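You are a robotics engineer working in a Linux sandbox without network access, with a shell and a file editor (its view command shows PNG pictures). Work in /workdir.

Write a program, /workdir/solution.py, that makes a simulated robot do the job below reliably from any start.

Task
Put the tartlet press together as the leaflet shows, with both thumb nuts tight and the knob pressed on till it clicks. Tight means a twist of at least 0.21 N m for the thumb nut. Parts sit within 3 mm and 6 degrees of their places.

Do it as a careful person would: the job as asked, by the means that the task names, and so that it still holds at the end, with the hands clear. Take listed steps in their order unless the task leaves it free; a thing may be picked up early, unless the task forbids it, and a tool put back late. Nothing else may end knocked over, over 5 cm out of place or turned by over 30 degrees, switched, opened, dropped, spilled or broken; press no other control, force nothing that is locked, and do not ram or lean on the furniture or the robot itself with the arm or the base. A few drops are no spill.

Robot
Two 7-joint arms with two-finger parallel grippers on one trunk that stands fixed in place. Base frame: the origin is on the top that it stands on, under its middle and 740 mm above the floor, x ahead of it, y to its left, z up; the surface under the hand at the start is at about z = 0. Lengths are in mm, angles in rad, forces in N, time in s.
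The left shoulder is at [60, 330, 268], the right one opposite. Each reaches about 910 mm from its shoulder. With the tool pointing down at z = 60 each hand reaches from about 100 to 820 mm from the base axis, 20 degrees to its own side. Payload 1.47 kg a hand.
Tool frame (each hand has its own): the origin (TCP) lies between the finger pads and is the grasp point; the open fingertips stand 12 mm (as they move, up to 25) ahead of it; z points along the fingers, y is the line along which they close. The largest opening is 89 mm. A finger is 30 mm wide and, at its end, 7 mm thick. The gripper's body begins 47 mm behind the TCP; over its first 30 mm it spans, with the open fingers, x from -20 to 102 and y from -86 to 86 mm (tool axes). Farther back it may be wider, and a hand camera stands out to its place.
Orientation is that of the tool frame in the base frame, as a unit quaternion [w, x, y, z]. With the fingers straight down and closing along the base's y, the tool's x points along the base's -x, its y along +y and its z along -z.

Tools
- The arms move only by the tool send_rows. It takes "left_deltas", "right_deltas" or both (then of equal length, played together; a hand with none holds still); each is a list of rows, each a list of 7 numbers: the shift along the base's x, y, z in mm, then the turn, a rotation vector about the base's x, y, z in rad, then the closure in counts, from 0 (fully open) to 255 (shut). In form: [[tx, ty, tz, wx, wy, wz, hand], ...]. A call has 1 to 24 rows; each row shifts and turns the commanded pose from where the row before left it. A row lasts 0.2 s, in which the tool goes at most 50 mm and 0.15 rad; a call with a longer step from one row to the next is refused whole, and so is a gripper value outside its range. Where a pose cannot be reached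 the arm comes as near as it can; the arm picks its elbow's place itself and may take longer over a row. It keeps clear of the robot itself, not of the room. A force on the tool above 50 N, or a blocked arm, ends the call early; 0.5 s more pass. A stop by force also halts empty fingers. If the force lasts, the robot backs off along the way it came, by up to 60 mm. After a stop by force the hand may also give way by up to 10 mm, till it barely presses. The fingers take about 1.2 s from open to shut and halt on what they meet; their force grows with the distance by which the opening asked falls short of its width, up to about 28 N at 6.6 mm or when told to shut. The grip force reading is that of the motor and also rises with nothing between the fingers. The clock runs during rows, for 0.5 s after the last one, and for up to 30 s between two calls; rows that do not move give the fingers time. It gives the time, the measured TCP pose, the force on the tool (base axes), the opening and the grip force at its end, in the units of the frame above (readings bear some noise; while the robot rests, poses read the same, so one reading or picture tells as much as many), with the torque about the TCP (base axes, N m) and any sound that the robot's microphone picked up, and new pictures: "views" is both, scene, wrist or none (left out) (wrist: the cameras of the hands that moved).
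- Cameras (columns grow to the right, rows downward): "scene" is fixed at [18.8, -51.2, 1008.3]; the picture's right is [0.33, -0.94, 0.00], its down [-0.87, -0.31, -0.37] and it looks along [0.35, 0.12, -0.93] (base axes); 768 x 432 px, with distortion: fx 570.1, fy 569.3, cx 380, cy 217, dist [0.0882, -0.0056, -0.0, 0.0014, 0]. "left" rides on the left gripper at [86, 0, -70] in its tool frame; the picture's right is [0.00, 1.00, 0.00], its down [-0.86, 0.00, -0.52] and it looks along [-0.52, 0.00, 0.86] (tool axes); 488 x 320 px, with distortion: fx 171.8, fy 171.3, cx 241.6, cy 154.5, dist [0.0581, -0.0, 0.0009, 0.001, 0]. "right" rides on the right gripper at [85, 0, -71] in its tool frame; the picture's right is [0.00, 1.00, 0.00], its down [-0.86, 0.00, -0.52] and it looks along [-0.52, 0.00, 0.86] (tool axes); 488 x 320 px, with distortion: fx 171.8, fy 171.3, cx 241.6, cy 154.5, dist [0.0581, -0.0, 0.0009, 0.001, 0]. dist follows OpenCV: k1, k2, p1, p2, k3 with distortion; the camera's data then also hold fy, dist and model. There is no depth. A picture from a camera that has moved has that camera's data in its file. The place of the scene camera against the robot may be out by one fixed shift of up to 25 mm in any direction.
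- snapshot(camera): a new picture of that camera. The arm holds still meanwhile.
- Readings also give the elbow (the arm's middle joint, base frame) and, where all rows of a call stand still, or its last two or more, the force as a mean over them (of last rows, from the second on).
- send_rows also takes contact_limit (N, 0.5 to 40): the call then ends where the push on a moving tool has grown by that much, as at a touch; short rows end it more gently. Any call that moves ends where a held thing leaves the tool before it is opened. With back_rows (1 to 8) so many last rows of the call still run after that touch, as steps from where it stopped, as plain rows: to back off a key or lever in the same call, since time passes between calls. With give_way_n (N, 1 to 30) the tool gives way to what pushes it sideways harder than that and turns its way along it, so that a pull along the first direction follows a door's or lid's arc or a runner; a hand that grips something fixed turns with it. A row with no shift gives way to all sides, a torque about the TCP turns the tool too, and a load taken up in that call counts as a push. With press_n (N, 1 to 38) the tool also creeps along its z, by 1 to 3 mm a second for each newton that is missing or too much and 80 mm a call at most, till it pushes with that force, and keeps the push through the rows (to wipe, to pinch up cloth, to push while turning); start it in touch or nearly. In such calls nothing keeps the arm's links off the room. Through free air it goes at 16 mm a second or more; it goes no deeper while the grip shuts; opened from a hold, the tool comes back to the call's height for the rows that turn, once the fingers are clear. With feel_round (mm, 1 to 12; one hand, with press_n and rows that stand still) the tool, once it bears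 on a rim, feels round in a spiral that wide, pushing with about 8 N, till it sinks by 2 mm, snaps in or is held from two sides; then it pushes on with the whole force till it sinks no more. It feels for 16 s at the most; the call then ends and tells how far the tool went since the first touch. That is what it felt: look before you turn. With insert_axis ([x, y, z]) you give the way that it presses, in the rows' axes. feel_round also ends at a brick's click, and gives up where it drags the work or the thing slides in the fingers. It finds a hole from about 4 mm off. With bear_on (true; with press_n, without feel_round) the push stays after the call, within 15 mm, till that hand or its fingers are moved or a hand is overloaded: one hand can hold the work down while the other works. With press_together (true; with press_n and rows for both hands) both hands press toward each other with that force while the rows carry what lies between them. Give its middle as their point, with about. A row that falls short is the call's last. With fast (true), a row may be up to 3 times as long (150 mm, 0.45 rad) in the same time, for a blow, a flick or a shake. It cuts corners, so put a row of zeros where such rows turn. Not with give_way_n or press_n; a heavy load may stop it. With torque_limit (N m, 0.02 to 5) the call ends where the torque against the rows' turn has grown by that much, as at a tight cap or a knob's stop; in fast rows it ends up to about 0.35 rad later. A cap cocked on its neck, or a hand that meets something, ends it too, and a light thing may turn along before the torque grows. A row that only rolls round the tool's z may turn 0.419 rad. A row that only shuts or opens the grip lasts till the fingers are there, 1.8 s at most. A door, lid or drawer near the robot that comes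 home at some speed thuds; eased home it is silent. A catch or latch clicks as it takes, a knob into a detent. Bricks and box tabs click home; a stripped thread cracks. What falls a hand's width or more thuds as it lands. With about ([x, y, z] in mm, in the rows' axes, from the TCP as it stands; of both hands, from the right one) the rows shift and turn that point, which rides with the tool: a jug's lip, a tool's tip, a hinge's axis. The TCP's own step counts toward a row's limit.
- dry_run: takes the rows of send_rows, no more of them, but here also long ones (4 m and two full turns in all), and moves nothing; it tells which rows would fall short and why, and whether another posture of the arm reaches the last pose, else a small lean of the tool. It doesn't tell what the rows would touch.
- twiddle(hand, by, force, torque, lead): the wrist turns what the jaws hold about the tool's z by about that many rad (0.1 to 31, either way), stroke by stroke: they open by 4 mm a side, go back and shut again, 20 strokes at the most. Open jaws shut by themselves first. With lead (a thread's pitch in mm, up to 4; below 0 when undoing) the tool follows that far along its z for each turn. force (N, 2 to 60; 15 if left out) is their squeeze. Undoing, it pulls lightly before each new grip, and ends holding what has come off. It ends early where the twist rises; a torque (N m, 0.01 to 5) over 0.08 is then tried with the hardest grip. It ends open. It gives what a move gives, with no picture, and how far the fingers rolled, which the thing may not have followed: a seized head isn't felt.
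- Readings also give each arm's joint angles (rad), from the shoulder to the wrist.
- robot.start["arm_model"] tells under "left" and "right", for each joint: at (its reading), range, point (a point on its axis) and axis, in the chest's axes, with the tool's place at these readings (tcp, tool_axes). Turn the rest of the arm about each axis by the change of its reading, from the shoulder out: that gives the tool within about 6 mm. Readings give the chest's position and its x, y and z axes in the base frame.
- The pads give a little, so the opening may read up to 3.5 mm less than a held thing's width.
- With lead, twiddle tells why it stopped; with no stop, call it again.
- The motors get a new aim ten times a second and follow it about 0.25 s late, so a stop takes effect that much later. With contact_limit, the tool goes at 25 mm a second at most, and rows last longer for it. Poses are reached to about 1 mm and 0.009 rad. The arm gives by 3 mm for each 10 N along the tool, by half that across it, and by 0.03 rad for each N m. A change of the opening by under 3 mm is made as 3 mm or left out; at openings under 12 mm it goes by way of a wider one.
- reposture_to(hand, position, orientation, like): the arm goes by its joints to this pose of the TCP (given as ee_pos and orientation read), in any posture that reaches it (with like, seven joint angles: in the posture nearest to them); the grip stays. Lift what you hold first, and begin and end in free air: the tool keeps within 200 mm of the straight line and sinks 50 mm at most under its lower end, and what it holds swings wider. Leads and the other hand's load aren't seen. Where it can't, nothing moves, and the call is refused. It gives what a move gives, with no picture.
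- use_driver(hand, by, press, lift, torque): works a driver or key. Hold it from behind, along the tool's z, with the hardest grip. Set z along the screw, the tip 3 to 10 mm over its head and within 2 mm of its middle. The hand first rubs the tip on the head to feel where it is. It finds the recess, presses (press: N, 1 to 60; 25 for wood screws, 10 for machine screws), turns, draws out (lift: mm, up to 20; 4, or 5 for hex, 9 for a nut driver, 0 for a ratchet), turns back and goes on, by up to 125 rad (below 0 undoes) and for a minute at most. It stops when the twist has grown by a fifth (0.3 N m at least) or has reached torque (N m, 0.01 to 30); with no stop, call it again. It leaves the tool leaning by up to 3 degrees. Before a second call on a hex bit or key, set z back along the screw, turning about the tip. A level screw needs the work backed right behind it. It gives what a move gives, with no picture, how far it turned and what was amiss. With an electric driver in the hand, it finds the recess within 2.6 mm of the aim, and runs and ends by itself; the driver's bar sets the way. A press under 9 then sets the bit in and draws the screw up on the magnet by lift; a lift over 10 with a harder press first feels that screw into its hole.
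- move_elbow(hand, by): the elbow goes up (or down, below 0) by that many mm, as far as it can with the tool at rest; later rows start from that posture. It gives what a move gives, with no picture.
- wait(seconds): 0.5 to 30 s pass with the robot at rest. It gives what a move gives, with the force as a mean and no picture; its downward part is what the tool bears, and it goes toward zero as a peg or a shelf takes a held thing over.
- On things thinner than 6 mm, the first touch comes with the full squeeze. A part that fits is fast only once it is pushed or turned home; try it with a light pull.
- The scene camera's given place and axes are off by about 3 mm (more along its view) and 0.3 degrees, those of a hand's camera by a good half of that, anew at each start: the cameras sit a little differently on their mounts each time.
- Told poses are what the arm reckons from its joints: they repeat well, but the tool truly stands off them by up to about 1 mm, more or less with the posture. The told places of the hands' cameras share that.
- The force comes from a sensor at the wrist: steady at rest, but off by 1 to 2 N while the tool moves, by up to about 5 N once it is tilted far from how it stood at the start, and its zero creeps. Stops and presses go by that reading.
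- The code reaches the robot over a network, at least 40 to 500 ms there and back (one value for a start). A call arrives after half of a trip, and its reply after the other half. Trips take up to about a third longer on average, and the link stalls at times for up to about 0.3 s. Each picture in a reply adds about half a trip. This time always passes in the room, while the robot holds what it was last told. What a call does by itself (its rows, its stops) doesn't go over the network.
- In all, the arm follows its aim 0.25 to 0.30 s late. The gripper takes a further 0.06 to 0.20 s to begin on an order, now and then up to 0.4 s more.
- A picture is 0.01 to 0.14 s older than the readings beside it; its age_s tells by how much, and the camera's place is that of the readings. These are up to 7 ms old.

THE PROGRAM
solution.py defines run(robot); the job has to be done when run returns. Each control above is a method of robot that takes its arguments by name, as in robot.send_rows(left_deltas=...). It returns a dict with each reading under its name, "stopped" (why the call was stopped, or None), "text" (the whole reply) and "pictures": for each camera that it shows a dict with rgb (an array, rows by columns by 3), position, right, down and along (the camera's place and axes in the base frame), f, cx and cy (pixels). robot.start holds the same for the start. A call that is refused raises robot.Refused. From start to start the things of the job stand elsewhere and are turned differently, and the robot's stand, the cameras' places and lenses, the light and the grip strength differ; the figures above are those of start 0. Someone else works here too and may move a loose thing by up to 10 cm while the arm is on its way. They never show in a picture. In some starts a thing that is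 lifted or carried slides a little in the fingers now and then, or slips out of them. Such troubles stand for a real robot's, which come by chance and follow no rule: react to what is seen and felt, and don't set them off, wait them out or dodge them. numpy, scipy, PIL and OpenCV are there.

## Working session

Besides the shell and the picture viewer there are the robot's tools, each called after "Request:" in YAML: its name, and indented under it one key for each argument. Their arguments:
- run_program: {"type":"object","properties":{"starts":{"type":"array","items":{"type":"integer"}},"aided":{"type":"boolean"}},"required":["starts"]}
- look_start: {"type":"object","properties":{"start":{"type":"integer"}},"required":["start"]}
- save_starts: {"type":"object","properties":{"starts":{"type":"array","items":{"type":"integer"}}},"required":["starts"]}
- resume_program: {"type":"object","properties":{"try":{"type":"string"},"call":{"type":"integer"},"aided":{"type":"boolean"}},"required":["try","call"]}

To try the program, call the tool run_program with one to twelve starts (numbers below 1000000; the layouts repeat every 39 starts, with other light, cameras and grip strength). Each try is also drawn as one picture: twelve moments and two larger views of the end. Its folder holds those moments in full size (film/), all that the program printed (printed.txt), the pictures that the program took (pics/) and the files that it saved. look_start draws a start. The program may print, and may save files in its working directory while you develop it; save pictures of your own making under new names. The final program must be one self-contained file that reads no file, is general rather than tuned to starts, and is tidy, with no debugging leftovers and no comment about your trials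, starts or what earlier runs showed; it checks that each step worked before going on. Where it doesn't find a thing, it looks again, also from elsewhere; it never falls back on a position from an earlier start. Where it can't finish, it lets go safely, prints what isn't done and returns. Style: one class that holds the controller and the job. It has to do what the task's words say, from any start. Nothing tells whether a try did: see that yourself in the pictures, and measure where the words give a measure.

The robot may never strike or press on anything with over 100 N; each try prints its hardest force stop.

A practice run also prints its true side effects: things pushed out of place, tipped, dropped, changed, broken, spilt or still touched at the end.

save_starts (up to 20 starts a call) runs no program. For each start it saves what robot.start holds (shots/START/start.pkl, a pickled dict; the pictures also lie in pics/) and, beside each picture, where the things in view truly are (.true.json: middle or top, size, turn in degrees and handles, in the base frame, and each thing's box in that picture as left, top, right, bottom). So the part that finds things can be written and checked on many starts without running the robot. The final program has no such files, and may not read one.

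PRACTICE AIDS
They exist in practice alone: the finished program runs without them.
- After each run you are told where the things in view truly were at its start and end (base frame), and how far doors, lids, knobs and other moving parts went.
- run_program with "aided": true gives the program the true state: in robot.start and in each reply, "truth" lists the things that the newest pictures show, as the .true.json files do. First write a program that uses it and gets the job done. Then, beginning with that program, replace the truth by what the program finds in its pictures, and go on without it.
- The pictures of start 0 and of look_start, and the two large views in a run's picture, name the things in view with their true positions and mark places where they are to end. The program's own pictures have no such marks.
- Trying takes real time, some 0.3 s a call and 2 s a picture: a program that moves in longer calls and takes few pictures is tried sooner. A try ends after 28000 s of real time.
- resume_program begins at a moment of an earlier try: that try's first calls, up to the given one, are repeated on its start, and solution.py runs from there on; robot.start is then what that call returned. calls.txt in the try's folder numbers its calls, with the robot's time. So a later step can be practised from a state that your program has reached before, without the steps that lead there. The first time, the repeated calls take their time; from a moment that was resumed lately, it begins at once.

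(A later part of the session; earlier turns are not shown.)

```bash
cd /workdir && cat dev/job.py
```

```text
# The job

SLEEVES = ('sleeve 1', 'sleeve 2')
STEPS = ('die', 'tin', 'punch', *SLEEVES, 'bridge', 'nut 1', 'nut 2', 'bush', 'ring', 'knob')
SOUGHT = ('base', *(name for name in STEPS if name not in SLEEVES), *SLEEVES)  # what is found first can't be taken for a sleeve
FITS = {  # width at the grip, height of the fingertips on the part, of its foot where it first meets the press and when home
    kind: SimpleNamespace(width=width, tip=tip, entry=entry, home=home) for kind, (width, tip, entry, home) in dict(
        die=(58, 9, 28, 21), tin=(54, 14.5, 46, 33), punch=(10, 72, 56, 35), sleeve=(19.4, 52, 134, 21),
        bridge=(34, 2.5, 153, 101), nut=(28.4, 2.5, 134, 117), bush=(30, 13.5, 153, 105), ring=(24, 2.5, 153, 128.5),
        knob=(42, 14, 153, 139)).items()}
PARKED = np.array([0, -0.3, 0, 0.6, 0, 0.9, 0])
LEANS = (-0.62, 1.1)  # how far a hand can lean near the table
CAMERA = np.array([85.0, 0.0, -70.0])  # about where a hand's camera sits, in the tool frame
OPEN = 88.8
RACK_TOP = 12.0
NUT_TWIST = 0.3
SURE = 0.35


def kind_of(name):
    return name.split()[0]


def tool_for(held, p, R):
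    """The tool pose that brings a held part to the pose (p, R)."""
    axes = R @ held.R.T
    return p - axes @ held.p, axes


def above(floor, p, R, width):
    """Tool positions, raised where the fingertips would touch the floor."""
    lowest = p[:, 2] + R[:, 2, 2] * fingertip(width) - 15 * np.abs(R[:, 2, 0])
    return p + np.maximum(floor + 2.5 - lowest, 0)[:, None] * UP


def grasp_poses(part, yaw, lean):
    """Tool poses that have a part's axis between the pads."""
    fit, R = FITS[part.kind], pointing_down(yaw, lean)
    pad = np.c_[-np.clip(20 * lean, -8, 8), 0 * lean, np.full(len(lean), fingertip(fit.width) - 4)]
    return above(floor_of(part), part.p + part.R[:, 2] * (fit.tip + 4) - apply(R, pad), R, fit.width), R


def gripped(part, p, R):
    """A part in the frame of the tool at (p, R), once the pads have squared it up."""
    axis = R.T @ part.R[:, 2]
    return thing_at(part.kind, R.T @ (part.p - p) * (1, 0, 1), rot_y(np.arctan2(axis[0], axis[2])))


def plain_hold(kind):
    """A part in the frame of a tool that has taken it straight from above."""
    part = thing_at(kind, (0, 0, 0))
    (p,), (R,) = grasp_poses(part, np.zeros(1), np.zeros(1))
    return gripped(part, p, R)


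def lean_for(held):
    """The lean of the hand at which a held part is upright."""
    return wrap(np.pi - np.arctan2(held.R[0, 2], held.R[2, 2]))


def opening_for(kind):
    return max(FITS[kind].width + 18, 36)


def has_moved(thing, before, by):
    return norm(thing.p - before.p) > by or norm(thing.R - before.R) > by / 60


class PressBuilder:
    """Finds the parts, plans the arms' moves round them and fits one part after the other."""

    def __init__(self, robot):
        self.robot, self.readings = robot, robot.start
        self.random = np.random.default_rng(0)
        self.hand, self.step = 'left', STEPS[0]
        self.closure = {hand: 0 for hand in SIDE}
        self.mounts = {hand: [] for hand in SIDE}  # measures of where each camera sits on its hand
        self.things = {}  # what stands on the table, by name
        self.lost = set()  # the names of the things that have to be searched for
        self.fitted = []  # the names of the parts on the press
        self.fast = set()  # the nuts that are tight and the knob once it has clicked
        self.held = None  # the part in the fingers, in the tool frame
        self.sheet = None  # the front of the leaflet
        self.bare = np.zeros(TABLE.shape[:2], bool)  # where the table's wood has been seen
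        self.bounds = []  # solids that stand for the wall and for what hasn't been seen yet
        self.dead_ends = set()  # a part's name with a hand that found no way to its place
        self.clicked = self.slid = False

    # Moving

    def reading(self, name, hand=None):
        return np.array(self.readings[f'{hand or self.hand}_{name}'], float)

    def pose(self, hand=None):
        w, x, y, z = self.reading('orientation', hand)
        return self.reading('ee_pos', hand), Rotation.from_quat([x, y, z, w]).as_matrix()

    def command(self, control, **arguments):
        """Calls a control of the robot and tells whether it ended at a limit that was asked for."""
        self.readings = control(**arguments)
        stopped = self.readings['stopped'] or ''
        self.clicked |= 'snap' in str(self.readings.get('heard'))
        if self.held and ('left the tool' in stopped or self.reading('gripper_width') < FITS[self.held.kind].width - 3.5):
            self.held = None
            self.lost.add(self.step)
            raise RuntimeError('the part slipped out of the fingers')
        if stopped and 'asked' not in stopped and 'feel_round' not in arguments:
            raise RuntimeError(stopped)
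        return bool(stopped)

    def rows(self, count, shift=(0, 0, 0), turn=(0, 0, 0), **options):
        """Sends `count` like rows; tells whether a limit ended them."""
        row = [*map(float, shift), *map(float, turn), self.closure[self.hand]]
        for done in range(0, count, 24):
            if self.command(self.robot.send_rows, **{f'{self.hand}_deltas': [row] * min(24, count - done)}, **options):
                return True
        return False

    def move(self, p, R=None, step=40.0, **options):
        """Takes the tool straight to a pose; tells whether a limit ended the move."""
        here, axes = self.pose()
        turn = np.zeros(3) if R is None else Rotation.from_matrix(R @ axes.T).as_rotvec()
        count = int(max(1, np.ceil(norm(p - here) / step), np.ceil(norm(turn) / 0.12)))
        return self.rows(count, (p - here) / count, turn / count, **options)

    def settle(self, p, R):
        """Takes the tool to a pose and corrects what it falls short by."""
        for _ in range(3):
            self.move(p, R, step=25)
            here, axes = self.pose()
            if norm(here - p) < 0.45 and norm(axes - R) < 0.009:
                break
        if norm(here - p) > 2.5:
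            raise RuntimeError('the arm fell short of its aim')

    def lower_to(self, p, R=None):
        if self.move(p, R, step=5, contact_limit=4):
            raise RuntimeError('the fingers met something on their way down')

    def rise(self, height):
        """Lifts the TCP straight up to a height, gently at first."""
        distance = height - self.pose()[0][2]
        if distance > 1:
            steps = np.diff(np.minimum([0, 4, 12, 30, *range(60, int(distance) + 41, 40)], distance))
            rows = [[0, 0, float(step), 0, 0, 0, self.closure[self.hand]] for step in steps if step > 0]
            self.command(self.robot.send_rows, **{f'{self.hand}_deltas': rows})

    def get_clear(self):
        self.rise(min(self.pose()[0][2] + 130, 240))

    def grip(self, opening):
        self.closure[self.hand] = int(np.clip(round((OPEN - opening) / 0.35), 0, 255))
        self.rows(1)

    def let_go(self):
        opening, self.held = FITS[self.held.kind].width + 11, None
        self.grip(opening)

    # The room as it is known

    def on_press(self, name, height=None, base=None):
        """A part as it sits on the press, or with its foot at another height."""
        base, kind = base or self.things['base'], kind_of(name)
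        x = {'1': POST_X, '2': -POST_X}.get(name[-1], 0)
        return thing_at(kind, base.p + base.R @ (x, 0, FITS[kind].home if height is None else height), base.R)

    def whole(self, thing):
        """A thing with all that is fitted to it."""
        return joined(thing, [self.on_press(name, base=thing) for name in self.fitted]) if thing.kind == 'base' else thing

    def in_hand(self):
        """The held part in the base frame."""
        p, R = self.pose()
        return thing_at(self.held.kind, p + R @ self.held.p, R @ self.held.R)

    def scenery(self, *without):
        """The solids of all that stands on the table, but for the things named."""
        things = [thing for name, thing in self.things.items() if name not in without]
        things += [self.on_press(name) for name in self.fitted if name not in without and 'base' not in without]
        return [s for thing in things for s in solids_of(thing)] + ([leaflet_behind(self.sheet)] if self.sheet else [])

    def tool_balls(self, hand):
        balls = hand_balls(self.reading('gripper_width', hand))
        return np.vstack([balls, balls_of(self.held)]) if self.held and hand == self.hand else balls

    def arm_solids(self, hand, q):
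        centres, radii, _ = arm_balls(hand, q, self.tool_balls(hand))
        return [solid(c, (r, r, r), rounded=3, pad=BODY_MARGIN) for c, r in zip(centres, radii) if r > 12]

    def obstacles(self, hand, without=None, other_parked=False):
        """All that an arm has to keep clear of, but for the part named."""
        other, solids = OTHER[hand], TRUNK + self.bounds + self.scenery(without)
        if other_parked:
            return solids + [pillar(*SHOULDER[other][:2], 60, 220, 900, BODY_MARGIN)]
        return solids + self.arm_solids(other, self.reading('joint angles', other))

    def fence(self):
        """Solids that hold the wall, which is behind the leaflet, beyond the table's wood and clear of the arms as they started."""
        arms = [arm_balls(hand, np.array(self.robot.start[f'{hand}_joint angles']), hand_balls(OPEN)) for hand in SIDE]
        points = np.vstack([TABLE[self.bare], *SHOULDER.values(), *(arm[0] for arm in arms)])
        radii = np.r_[np.zeros(self.bare.sum()), 190, 190, np.concatenate([arm[1] for arm in arms])]
        ways = rot_z(YAWS)
        if self.sheet:
            ways = rot_z(np.arctan2(self.sheet.R[1, 1], self.sheet.R[0, 1]) + np.linspace(-0.44, 0.44, 7))
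        return [solid(axes[:, 0] * ((points @ axes[:, 0] + radii).max() + 300) + 700 * UP, (300, 2000, 900), axes, pad=10) for axes in ways]

    def free_spots(self, radius):
        """Bare places on the table, those in easy reach of both arms first."""
        spots = TABLE[::4, ::4][ndimage.distance_transform_edt(self.bare)[::4, ::4] * CELL > 0.6 * radius]
        spots = spots[gaps(self.obstacles(self.hand, other_parked=True), spots + 20 * UP, radius) > 0]
        return spots[np.argsort(sum((norm(spots[:, :2] - s[:2], axis=1) - 430) ** 2 for s in SHOULDER.values()))]

    # Getting the arms about

    def travel(self, hand, goal):
        """Takes an arm to a posture by a clear way; tells whether there was one."""
        for piece in (1.1, 0.6, 0.3):
            q = self.reading('joint angles', hand)
            path = route(hand, q, goal, self.tool_balls(hand), self.obstacles(hand), self.random)
            if path is None:
                return False
            stops = [stop for a, b in zip([q] + path, path)
                     for stop in np.linspace(a, b, int((np.abs(b - a) * (1, 1, 1, 1, 1, 1, 0.35)).max() / piece) + 2)[1:]]
            try:
                if all(self.reposture(hand, stop) for stop in stops):
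                    return True
            except self.robot.Refused:
                continue
        return False

    def reposture(self, hand, q):
        p, R = link_frames(hand, q)[7]
        self.command(self.robot.reposture_to, hand=hand, position=p.tolist(), like=q.tolist(),
                     orientation=np.roll(Rotation.from_matrix(R).as_quat(), 1).tolist())
        return np.abs(self.reading('joint angles', hand) - q).max() < 0.35

    def park(self, hand, plans=()):
        """Stands an arm upright, out of the way of the other arm's best plan; tells whether it could."""
        q, solids = self.reading('joint angles', hand), self.obstacles(hand)
        goals = np.tile(PARKED, (29, 1))
        goals[:, 0], goals[:, 6] = np.linspace(-2.8, 2.8, 29), np.clip(q[6], -2.5, 2.5)
        goals = np.vstack([goals, q]) if self.pose(hand)[0][2] > 950 else goals
        if plans:
            plan = min(plans, key=lambda plan: plan.cost)
            solids += [s for posture in (plan.q, plan.top) for s in self.arm_solids(plan.hand, posture)]
        gap = arm_clearance(hand, goals, self.tool_balls(hand), solids)
        cost = np.abs(goals - q).max(1) + np.abs(goals[:, 0] - q[0]) - np.minimum(gap, 50) / 6
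        return any((goal == q).all() or self.travel(hand, goal) for goal in goals[np.argsort(cost)[:4]])

    def go_to_start_of(self, plans):
        """Goes to the upper end of the best of a hand's approaches that can be got to; gives that approach, or None."""
        if not plans or not self.park(OTHER[plans[0].hand], plans):
            return None
        self.hand = hand = plans[0].hand
        tops, q = np.array([plan.top for plan in plans]), self.reading('joint angles')
        gap = arm_clearance(hand, tops, self.tool_balls(hand), self.obstacles(hand))
        cost = np.array([plan.cost for plan in plans]) + norm((tops - q) * JOINT_SWEEP, axis=1) / 700 + 10 * (gap < 0)
        for _ in range(5):
            best = cost.argmin()
            if self.travel(hand, tops[best]) and self.can_descend(plans[best].rise):
                return plans[best]
            cost[np.abs(tops - tops[best]).max(1) < 0.6] += 20
        return None

    def can_descend(self, distance):
        rows = [[0, 0, -float(distance) / 4, 0, 0, 0, self.closure[self.hand]]] * 4
        return not distance or 'fall short' not in self.robot.dry_run(**{f'{self.hand}_deltas': rows})['text']

    def by_cost(self, choices):
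        """The hands' sets of approaches that aren't empty, the best first; a change of hands costs a little."""
        return sorted(filter(None, choices), key=lambda plans: min(plan.cost for plan in plans) + 1.2 * (plans[0].hand != self.hand))

    # Looking

    def look(self, hand=None, picture=None):
        """The view from a hand's camera. Its open fingers, which are in the picture, tell where it sits on the hand."""
        hand = hand or self.hand
        p, R = self.pose(hand)
        view = view_of(picture or self.robot.snapshot(camera=hand)['pictures'][hand], p + R @ CAMERA)
        if self.reading('gripper_width', hand) > OPEN - 0.5:
            fingers = align([view], thing_at('fingers', p, R), np.c_[R.T * 8, np.zeros((3, 3))])[0]
            self.mounts[hand].append(CAMERA + R.T @ (p - fingers.p))
        view.eye = p + R @ np.median(self.mounts[hand] or [CAMERA], 0)
        arms = [arm_balls(arm, self.reading('joint angles', arm), hand_balls(self.reading('gripper_width', arm))) for arm in SIDE]
        view.robot = TRUNK + [solid(c, (r, r, r), rounded=3) for centres, radii, _ in arms for c, r in zip(centres, radii)
                              if norm(c - view.eye) > r + 22]
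        self.bare |= wood_in(view)
        if self.held:
            self.follow_held(view)
            view.robot += solids_of(self.in_hand())
        return view

    def follow_held(self, view):
        """Notes how the part in the fingers has slid or tipped."""
        (p, R), part, view.blockers = self.pose(), self.in_hand(), view.robot
< truncated lines 298-421 >
...nd find.sureness > 0.3

    def check(self, name, view, planned):
        """Makes sure that a thing is still about where it was planned for."""
        if not self.locate(name, view, 0.1):
            self.lost.add(name)
            raise RuntimeError(f'the {name} is not where it was')
        if has_moved(self.things[name], planned, 12):
            raise RuntimeError(f'the {name} has moved')

    # Choosing grasps

    def grasp_plans(self, hand, name, part, leans=(0,), least=70):
        """Approaches for taking a part; one that has fallen over is best taken so that the hand can stand it up."""
        heading = part.R[:, 0 if part.kind == 'bridge' else 2]
        yaws = YAWS if is_spun(part) else np.arctan2(heading[1], heading[0]) + np.array([0, np.pi])
        p, R = grasp_poses(part, *(a.ravel() for a in np.meshgrid(yaws, leans)))
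        solids = self.obstacles(hand, name, other_parked=True)
        for aside in (0, 20, -20, 36, -36) if part.kind == 'bridge' else (0,):
            plans = approaches(hand, p + aside * part.R[:, 0], R, opening_for(part.kind), solids, least, 190)
            if plans:
                break
        for plan in plans:
            lean = lean_for(gripped(part, plan.p, plan.R))
            plan.cost += 15 * abs(lean - np.clip(lean, *LEANS)) + 2 * abs(plan.R[2, 0])
        return plans

    def fit_plans(self, hand, name, held):
        """Approaches for bringing a part home on the press."""
        fit, home = FITS[held.kind], self.on_press(name)
        turns = home.R @ rot_z(np.array([0, np.pi])) if held.kind == 'bridge' else rot_z(YAWS)
        solids = self.obstacles(hand, name, other_parked=True)
        least = max(fit.entry + 18, 150) - fit.home
        plans = approaches(hand, *tool_for(held, home.p, turns), fit.width + 11, solids, least, least + 40)
        if held.kind == 'nut' and plans:
            spans = free_turn(hand, np.array([plan.q for plan in plans]), home.p, fit.width + 11, solids, -1)
            for plan, span in zip(plans, spans):
                plan.cost += 8 / (span + 0.4)
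            plans = [plan for plan, span in zip(plans, spans) if span > 0.7]
        return plans

    def ways_to_fit(self, name):
        """The approaches of each hand that can fit a part; a hand that has found no way before is the last choice."""
        fits = {hand: self.fit_plans(hand, name, plain_hold(kind_of(name))) for hand in SIDE}
        fits = {hand: plans for hand, plans in fits.items() if plans}
        if not fits:
            raise RuntimeError('no hand reaches its place on the press')
        return {hand: plans for hand, plans in fits.items() if (name, hand) not in self.dead_ends} or fits

    def ways_to_take(self, name):
        """Sets of grasps for a part, the best first: those from which a hand can go on to fit it, then any."""
        part, direct = self.things[name], []
        for hand, fits in self.ways_to_fit(name).items() if is_upright(part) else ():
            direct.append(self.grasp_plans(hand, name, part))
            for plan in direct[-1]:
                plan.cost += min(norm((plan.top - fit.top) * JOINT_SWEEP) / 700 + fit.cost for fit in fits)
        yield from self.by_cost(direct)
        for leans, least in (((-0.58, -0.3, 0, 0.3, 0.6, 0.95), 70), (np.arange(-0.75, 1.1, 0.15), 25)):
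            yield from self.by_cost(self.grasp_plans(hand, name, part, leans, least) for hand in SIDE)

    # Handling the parts

    def take(self, name):
        """Takes a part off the table, looking at it again on the way down."""
        planned, fit = self.things[name], FITS[kind_of(name)]
        plan = next(filter(None, map(self.go_to_start_of, self.ways_to_take(name))), None)
        if not plan:
            raise RuntimeError('no hand reaches the part')
        self.grip(opening_for(planned.kind))

        def grasp(height=0):
            part = self.things[name]
            turn = part.R @ planned.R.T
            return part.p + turn @ (plan.p + height * UP - planned.p), turn @ plan.R

        view = self.look()
        self.take_stock(view, but=name)
        self.check(name, view, planned)
        if clearances(*(a[None] for a in grasp()), opening_for(planned.kind), self.scenery(name), plan.rise) < -1.5:
            raise RuntimeError('something is in the way of the hand')
        for _ in range(4):
            before = self.things[name]
            self.settle(*grasp(min(45, plan.rise)))
            self.check(name, self.look(), planned)
            if not has_moved(self.things[name], before, 3):
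                break
        self.settle(*grasp(min(45, plan.rise)))
        self.lower_to(*grasp())
        self.check(name, self.look(), planned)
        self.settle(*grasp())
        self.grip(fit.width - 4.5 if planned.kind == 'tin' else 0)
        if abs(self.reading('gripper_width') - fit.width) > 2.5:
            self.grip(opening_for(planned.kind))
            self.lost.add(name)
            raise RuntimeError('the fingers did not close on the part')
        self.held = gripped(self.things.pop(name), *self.pose())
        self.rise(plan.p[2] + plan.rise)

    def set_down(self, name):
        """Sets the held part down, as upright as can be, on a free spot from where a hand can take it to the press."""
        self.look()
        kind, lean = self.held.kind, lean_for(self.held)
        axes, solids = pointing_down(YAWS, np.clip(lean, *LEANS)), self.obstacles(self.hand, other_parked=True)
        hands = [hand for hand in SIDE if self.fit_plans(hand, name, plain_hold(kind)) and (name, hand) not in self.dead_ends]

        def poses(spot, R):
            part = resting(thing_at(kind, spot, R[0] @ self.held.R), 0)
            return above(0, part.p - R @ self.held.p, R, FITS[kind].width)

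        for spot in self.free_spots(110 if kind == 'bridge' else 70)[:40]:
            plans = approaches(self.hand, poses(spot, axes), axes, FITS[kind].width + 11, solids, 70, 150)
            if plans and (not hands or any(self.grasp_plans(hand, name, thing_at(kind, spot)) for hand in hands)):
                plan = self.go_to_start_of(plans)
                if plan:
                    break
        else:
            raise RuntimeError('there is no free spot for the part')
        self.look()
        p, = poses(spot, plan.R[None])
        self.move(p + 16 * UP, plan.R)
        self.move(p - 10 * UP, step=2, contact_limit=3)
        self.things[name] = resting(self.in_hand(), 0)
        if is_upright(self.things[name]) and abs(lean) < 0.7:
            self.things[name] = thing_at(kind, self.in_hand().p * (1, 1, 0), rot_z(np.arctan2(plan.R[1, 0], plan.R[0, 0])), fallen=True)
        else:
            self.lost.add(name)
        self.let_go()
        self.rise(plan.p[2] + plan.rise)

    def fit(self, name):
        """Brings the held part to its place on the press and lets it go; sets it down if it can't be fitted as it is held."""
        fit, planned = FITS[self.held.kind], self.things['base']
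        if abs(lean_for(self.held)) > 0.2:
            return self.set_down(name)
        plan = self.go_to_start_of(self.fit_plans(self.hand, name, self.held))
        if not plan:
            self.dead_ends.add((name, self.hand))
            return self.set_down(name)
        axes = planned.R.T @ plan.R @ self.held.R

        def pose_at(height):
            return tool_for(self.held, self.on_press(name, height).p, self.things['base'].R @ axes)

        self.check('base', self.look(), planned)
        self.move(*pose_at(fit.entry + 9))
        self.check('base', self.look(), planned)
        self.settle(*pose_at(fit.entry + 5))
        self.insert(fit)
        if name == 'die':
            self.make_room()
        self.fitted.append(name)
        if self.held.kind != 'nut':
            self.let_go()
        self.fasten(name)
        self.rise(plan.p[2] + plan.rise)

    def insert(self, fit):
        """Lowers the held part till it bears where it should, feeling round for the way in where it stops short."""
        kind, down = self.held.kind, dict(press_n=6, insert_axis=[0, 0, -1])
        end = POST_TOP - 2 if kind == 'nut' else fit.home
        # Where the part has slid up in the fingers, they bear first and it drops the rest of the way.
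        drop = 0 if kind in ('nut', 'knob') else max(plain_hold(kind).p[2] - self.held.p[2], 0)
        self.move(self.pose()[0] - (self.in_hand().p[2] - max(min(fit.entry, POST_TOP) - 9, end - 6)) * UP, step=2.5, contact_limit=4)
        for _ in range(5):
            height = self.in_hand().p[2]
            if height - drop < end + {'knob': 5, 'nut': 3}.get(kind, 3.3):
                return
            self.rows(int(min(height - end, 70) / 3) + 3, give_way_n=2, **down)
            if self.in_hand().p[2] > max(height - 2, end + drop + 5):
                self.rows(2, feel_round=5, **down)
        raise RuntimeError('the part does not go in')

    def make_room(self):
        """Slides the press a little, by the die in its seat, if a post is too near a column for a hand to work there."""
        base, start = self.things['base'], self.pose()[0]
        away = min(((self.on_press(post).p - shoulder) * (1, 1, 0) for post in SLEEVES for shoulder in SHOULDER.values()), key=norm)
        if norm(away) > 155 or self.slid:
            return
        others = np.vstack([balls_of(thing) for thing in self.things.values() if thing is not base])
        for shift in 46 * rot_z(np.array([0, 0.25, -0.25, 0.5, -0.5, 0.75, -0.75])) @ away / norm(away):
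            if gaps(solids_of(thing_at('base', base.p + shift, base.R)), others[:, :3], others[:, 3]).min() > 4:
                self.slid = True
                for _ in range(2):
                    self.move(start + shift, step=3)
                base.p += (self.pose()[0] - start) * (1, 1, 0)
                return

    def fasten(self, name):
        if name == 'knob':
            self.press_knob()
        elif kind_of(name) == 'nut':
            self.screw_down(name)

    def fasten_again(self, name):
        """Goes back to a nut or to the knob, which is on the press but not yet fast."""
        planned = self.things['base']
        plan = next(filter(None, map(self.go_to_start_of, self.by_cost(self.ways_to_fit(name).values()))), None)
        if not plan:
            raise RuntimeError('no hand finds a way to the press')
        self.grip(FITS[kind_of(name)].width + 11)
        self.check('base', self.look(), planned)
        p = plan.p + self.on_press(name).p - self.on_press(name, base=planned).p
        self.settle(p + 32 * UP, plan.R)
        if name != 'knob':
            self.lower_to(p + 3 * UP)
            self.grip(0)
            if self.reading('gripper_width') < FITS['nut'].width - 4:
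                self.fitted.remove(name)
                self.lost.add(name)
                raise RuntimeError('the nut is not on its post')
        self.fasten(name)
        self.rise(plan.p[2] + plan.rise)

    def screw_down(self, name):
        """Turns the nut that is in the fingers, stroke by stroke, till it stands a firm twist; ends with them open."""
        home, solids, opening = self.on_press(name).p, self.obstacles(self.hand, name), FITS['nut'].width + 10
        lowest = home[2] + plain_hold('nut').p[2] + 3
        self.held, turned = None, 0

        def swing(way, **options):
            angle = max(free_turn(self.hand, self.reading('joint angles')[None], home, opening, solids, way)[0], 0.1)
            count = int(np.ceil(angle / (0.4 if norm(self.pose()[1][:2, 2]) < 0.02 else 0.145) - 1e-6))
            return angle, self.rows(count, turn=way * UP * angle / count, **options)

        try:
            while turned < 75:
                if self.rows(5, turn=-UP * 0.02, torque_limit=NUT_TWIST):
                    return self.fast.add(name)
                angle, tight = swing(-1, torque_limit=NUT_TWIST, press_n=3, insert_axis=[0, 0, -1])
                if tight and self.rows(5, turn=-UP * 0.02, torque_limit=NUT_TWIST):
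                    return self.fast.add(name)
                turned += max(angle, 0.9)
                self.grip(opening)
                swing(1)
                p, R = self.pose()
                self.move(np.r_[home[:2], max(p[2], lowest)], pointing_down(np.arctan2(R[0, 1], -R[1, 1])))
                self.grip(0)
            raise RuntimeError('the nut does not get tight')
        finally:
            self.grip(opening)

    def press_knob(self):
        """Pushes on the knob with the shut fingers, harder and harder till it clicks."""
        top = self.on_press('knob', FITS['knob'].home + 35 + fingertip(0)).p
        self.rise(top[2] + 18)
        self.grip(0)
        self.move(top + UP * 12)
        self.move(top - UP * 4, step=2, contact_limit=4)
        for force in (12, 18, 24, 30, 36):
            self.rows(4, press_n=force)
            if self.clicked:
                return self.fast.add('knob')
        raise RuntimeError('the knob does not click')

    # The steps

    def advance(self, name):
        """Does the next thing toward fitting a part; tells whether it is seen to be done."""
        if self.lost:
            self.search('base' if 'base' in self.lost else name)
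        elif self.held:
            self.fit(name)
        elif name not in self.fitted:
            self.take(name)
        elif kind_of(name) in ('nut', 'knob') and name not in self.fast:
            self.fasten_again(name)
        else:
            view = self.look()
            self.check('base', view, self.things['base'])
            if self.is_home(name, view):
                return True
            self.fitted.remove(name)
            self.lost.add(name)
        return False

    def do_step(self, name):
        self.step, troubles, clear = name, 0, True
        for _ in range(40):
            try:
                if not clear:
                    clear = True
                    self.get_clear()
                if self.advance(name):
                    return
            except (RuntimeError, self.robot.Refused) as trouble:
                print(f'{name}: {trouble}')
                troubles, clear = troubles + 1, False
                if troubles > 12:
                    break
        raise RuntimeError(f'the {name} could not be fitted')

    def withdraw(self):
        """Sets down what is still held and takes the hand away."""
        for _ in range(3):
            try:
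                self.get_clear()
                if self.held:
                    self.set_down(self.step)
                self.park(self.hand)
                return
            except (RuntimeError, self.robot.Refused) as trouble:
                print(f'Withdrawing: {trouble}')

    def run(self):
        done = 0
        try:
            self.survey()
            for name in STEPS:
                self.do_step(name)
                done += 1
        except (RuntimeError, self.robot.Refused) as trouble:
            print(f'Stopped: {trouble}. Not done: {", ".join(STEPS[done:])}.')
        self.withdraw()
```

```bash
cd /workdir && sed -n 290,425p dev/job.py
```

```text
        if self.held:
            self.follow_held(view)
            view.robot += solids_of(self.in_hand())
        return view

    def follow_held(self, view):
        """Notes how the part in the fingers has slid or tipped."""
        (p, R), part, view.blockers = self.pose(), self.in_hand(), view.robot
        tip = 0.1 * R[:, 1]
        motions = [(*R[:, 0] * 3, 0, 0, 0), (*R[:, 2] * 11, 0, 0, 0), (*np.cross(tip, part.p - p - 18 * R[:, 2]), *tip)]
        seen, strength = align([view], part, motions, 0.06)
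        if strength > 0.45 and has_moved(seen, part, 2.2):
            self.held = gripped(seen, p, R)

    def look_round(self, place, height, spread, count):
        """Views from look-outs on a spiral round a place, with the camera turned toward it."""
        for k in range(count):
            away = 2.4 * k + self.random.uniform(-0.4, 0.4)
            p = np.r_[place[:2], height] + rot_z(away)[:, 0] * spread * np.sqrt(k + 0.5)
            R = pointing_down(away + np.pi + np.linspace(-1.2, 1.2, 7), 0.4)
            choices = (approaches(hand, np.tile(p, (7, 1)), R, OPEN, self.obstacles(hand, other_parked=True), 0, 0)
                       for hand in ([self.hand] if self.held else SIDE))
            if any(self.go_to_start_of(plans) for plans in self.by_cost(choices)[:1]):
                if not self.held:
                    self.grip(OPEN)
                yield self.look()

    def finds(self, view, name, rests):
        """All that looks like a thing at one of its rests (floor, tilt) in a view."""
        kind, view.blockers = kind_of(name), view.robot + self.scenery(name)
        low, high = LIGHTNESS.get(kind, (-9, 9))
        found = (placed([view], self.whole(thing), 14) for thing in guesses(view, kind, rests, covered(view, view.robot + self.scenery(name, 'rack'))))
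        return [find for find in found if find.shown > 0.75 and find.sureness > SURE + 0.05
                and (low < find.light < high or (find.thing.kind == 'tin' and find.thing.R[2, 2] < 0))]

    def note(self, name, thing, view):
        """Keeps a thing's pose; the press keeps its ends."""
        flipped = name == 'base' and name in self.things and thing.R[:, 0] @ self.things[name].R[:, 0] < 0
        self.things[name] = thing_at(thing.kind, thing.p, thing.R @ HALF_TURN if flipped else thing.R)
        self.things[name].seen_from = norm(thing.p - view.eye)
        self.lost.discard(name)

    def locate(self, name, view, least_shown):
        """Looks for a thing where it was and then for one standing elsewhere; gives False if it is gone from the view."""
        known, view.blockers = self.things.get(name), view.robot + self.scenery(name)
        if known:
            distance = norm(known.p - view.eye)
            if distance > 650 or edges_in(view, self.whole(known))[3] < least_shown:
                return True
            find = placed([view], self.whole(known), 10)
            if find.sureness > SURE:
                if distance < max(known.seen_from, 350):
                    self.note(name, find.thing, view)
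                return True
        finds = self.finds(view, name, [(RACK_TOP * (name in SLEEVES), 0)]) if not known or not known.fallen else []
        if finds:
            self.note(name, max(finds, key=lambda find: find.sureness).thing, view)
        return bool(finds)

    def take_stock(self, view, but=None):
        """Corrects the places of the loose things that a view shows, and looks in it for those not yet found."""
        for name in SOUGHT:
            if name != but and name not in self.fitted:
                self.locate(name, view, 0.75)
        pair = [self.things[name] for name in SLEEVES if name in self.things and not self.things[name].fallen]
        if len(pair) == 2:
            way = pair[0].p - pair[1].p
            if abs(norm(way) - 80) < 10:
                self.things['rack'] = thing_at('rack', pair[1].p * (1, 1, 0) + way / 2, rot_z(np.arctan2(way[1], way[0])))
            elif 'rack' not in self.things:
                for name in SLEEVES:
                    del self.things[name]

    def survey(self):
        """Looks about, with the hands kept high, till the leaflet and all the parts are found."""
        views = [self.look(hand, self.robot.start['pictures'][hand]) for hand in SIDE]
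        for self.hand in SIDE:
            self.rise(340)
            views.append(self.look())

        def all_found(new):
            self.sheet = find_sheet(views) or self.sheet
            self.bounds = self.fence() + [solid((0, 0, 0), (2000, 2000, 140 if self.sheet else 280), below=True)]
            for view in new:
                self.take_stock(view)
            return self.sheet and all(name in self.things for name in (*SOUGHT, 'rack'))

        all_found(views)
        for hand in SIDE:
            if self.park(hand):
                self.look(hand)
        centre = self.things['base'].p if 'base' in self.things else np.array([280.0, 0, 0])
        for view in self.look_round(centre, 360, 140, 30):
            views = views[-11:] + [view]
            if all_found([view]) and len(views) > 5:
                break
        self.bounds = self.fence()
        missing = [name for name in SOUGHT if name not in self.things]
        if missing:
            raise RuntimeError(f'not found: {", ".join(missing)}')

    def search(self, name):
        """Finds a thing that is lost, and makes out from two more sides how it lies."""
        place = self.things[name].p if name in self.things else self.pose()[0]
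        rests = [(floor, tilt) for tilt in RESTS[kind_of(name)] for floor in {0, RACK_TOP * (name in SLEEVES)}]
        for view in self.look_round(place, 300, 120, 24):
            if name != 'base' and self.is_home(name, view):
                self.things.pop(name, None)
                self.lost.discard(name)
                return self.fitted.append(name)
            finds = self.finds(view, name, rests)
            if finds:
                break
        else:
            raise RuntimeError(f'the {name} was not found')
        self.things[name], views = max(finds, key=lambda find: find.sureness).thing, [view]
        self.things[name].pieces = SHAPES[kind_of(name)]
        for view in self.look_round(self.things[name].p, 300 if self.held else 190, 85, 8):
            more = self.finds(view, name, rests)
            views, finds = views + [view] * bool(more), finds + more
            if len(views) == 3:
                break
        best = max((placed(views[-2:], find.thing, 14) for find in finds), key=lambda find: find.evidence)
        if best.sureness < SURE:
            raise RuntimeError(f'the {name} could not be made out')
        self.note(name, best.thing, views[-1])
        self.things[name].fallen = name != 'base'

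    def is_home(self, name, view):
        view.blockers = view.robot + self.scenery(name)
        find = placed([view], self.on_press(name), 3)
        return find.shown > 0.6 and find.sureness > 0.3

    def check(self, name, view, planned):
        """Makes sure that a thing is still about where it was planned for."""
        if not self.locate(name, view, 0.1):
```

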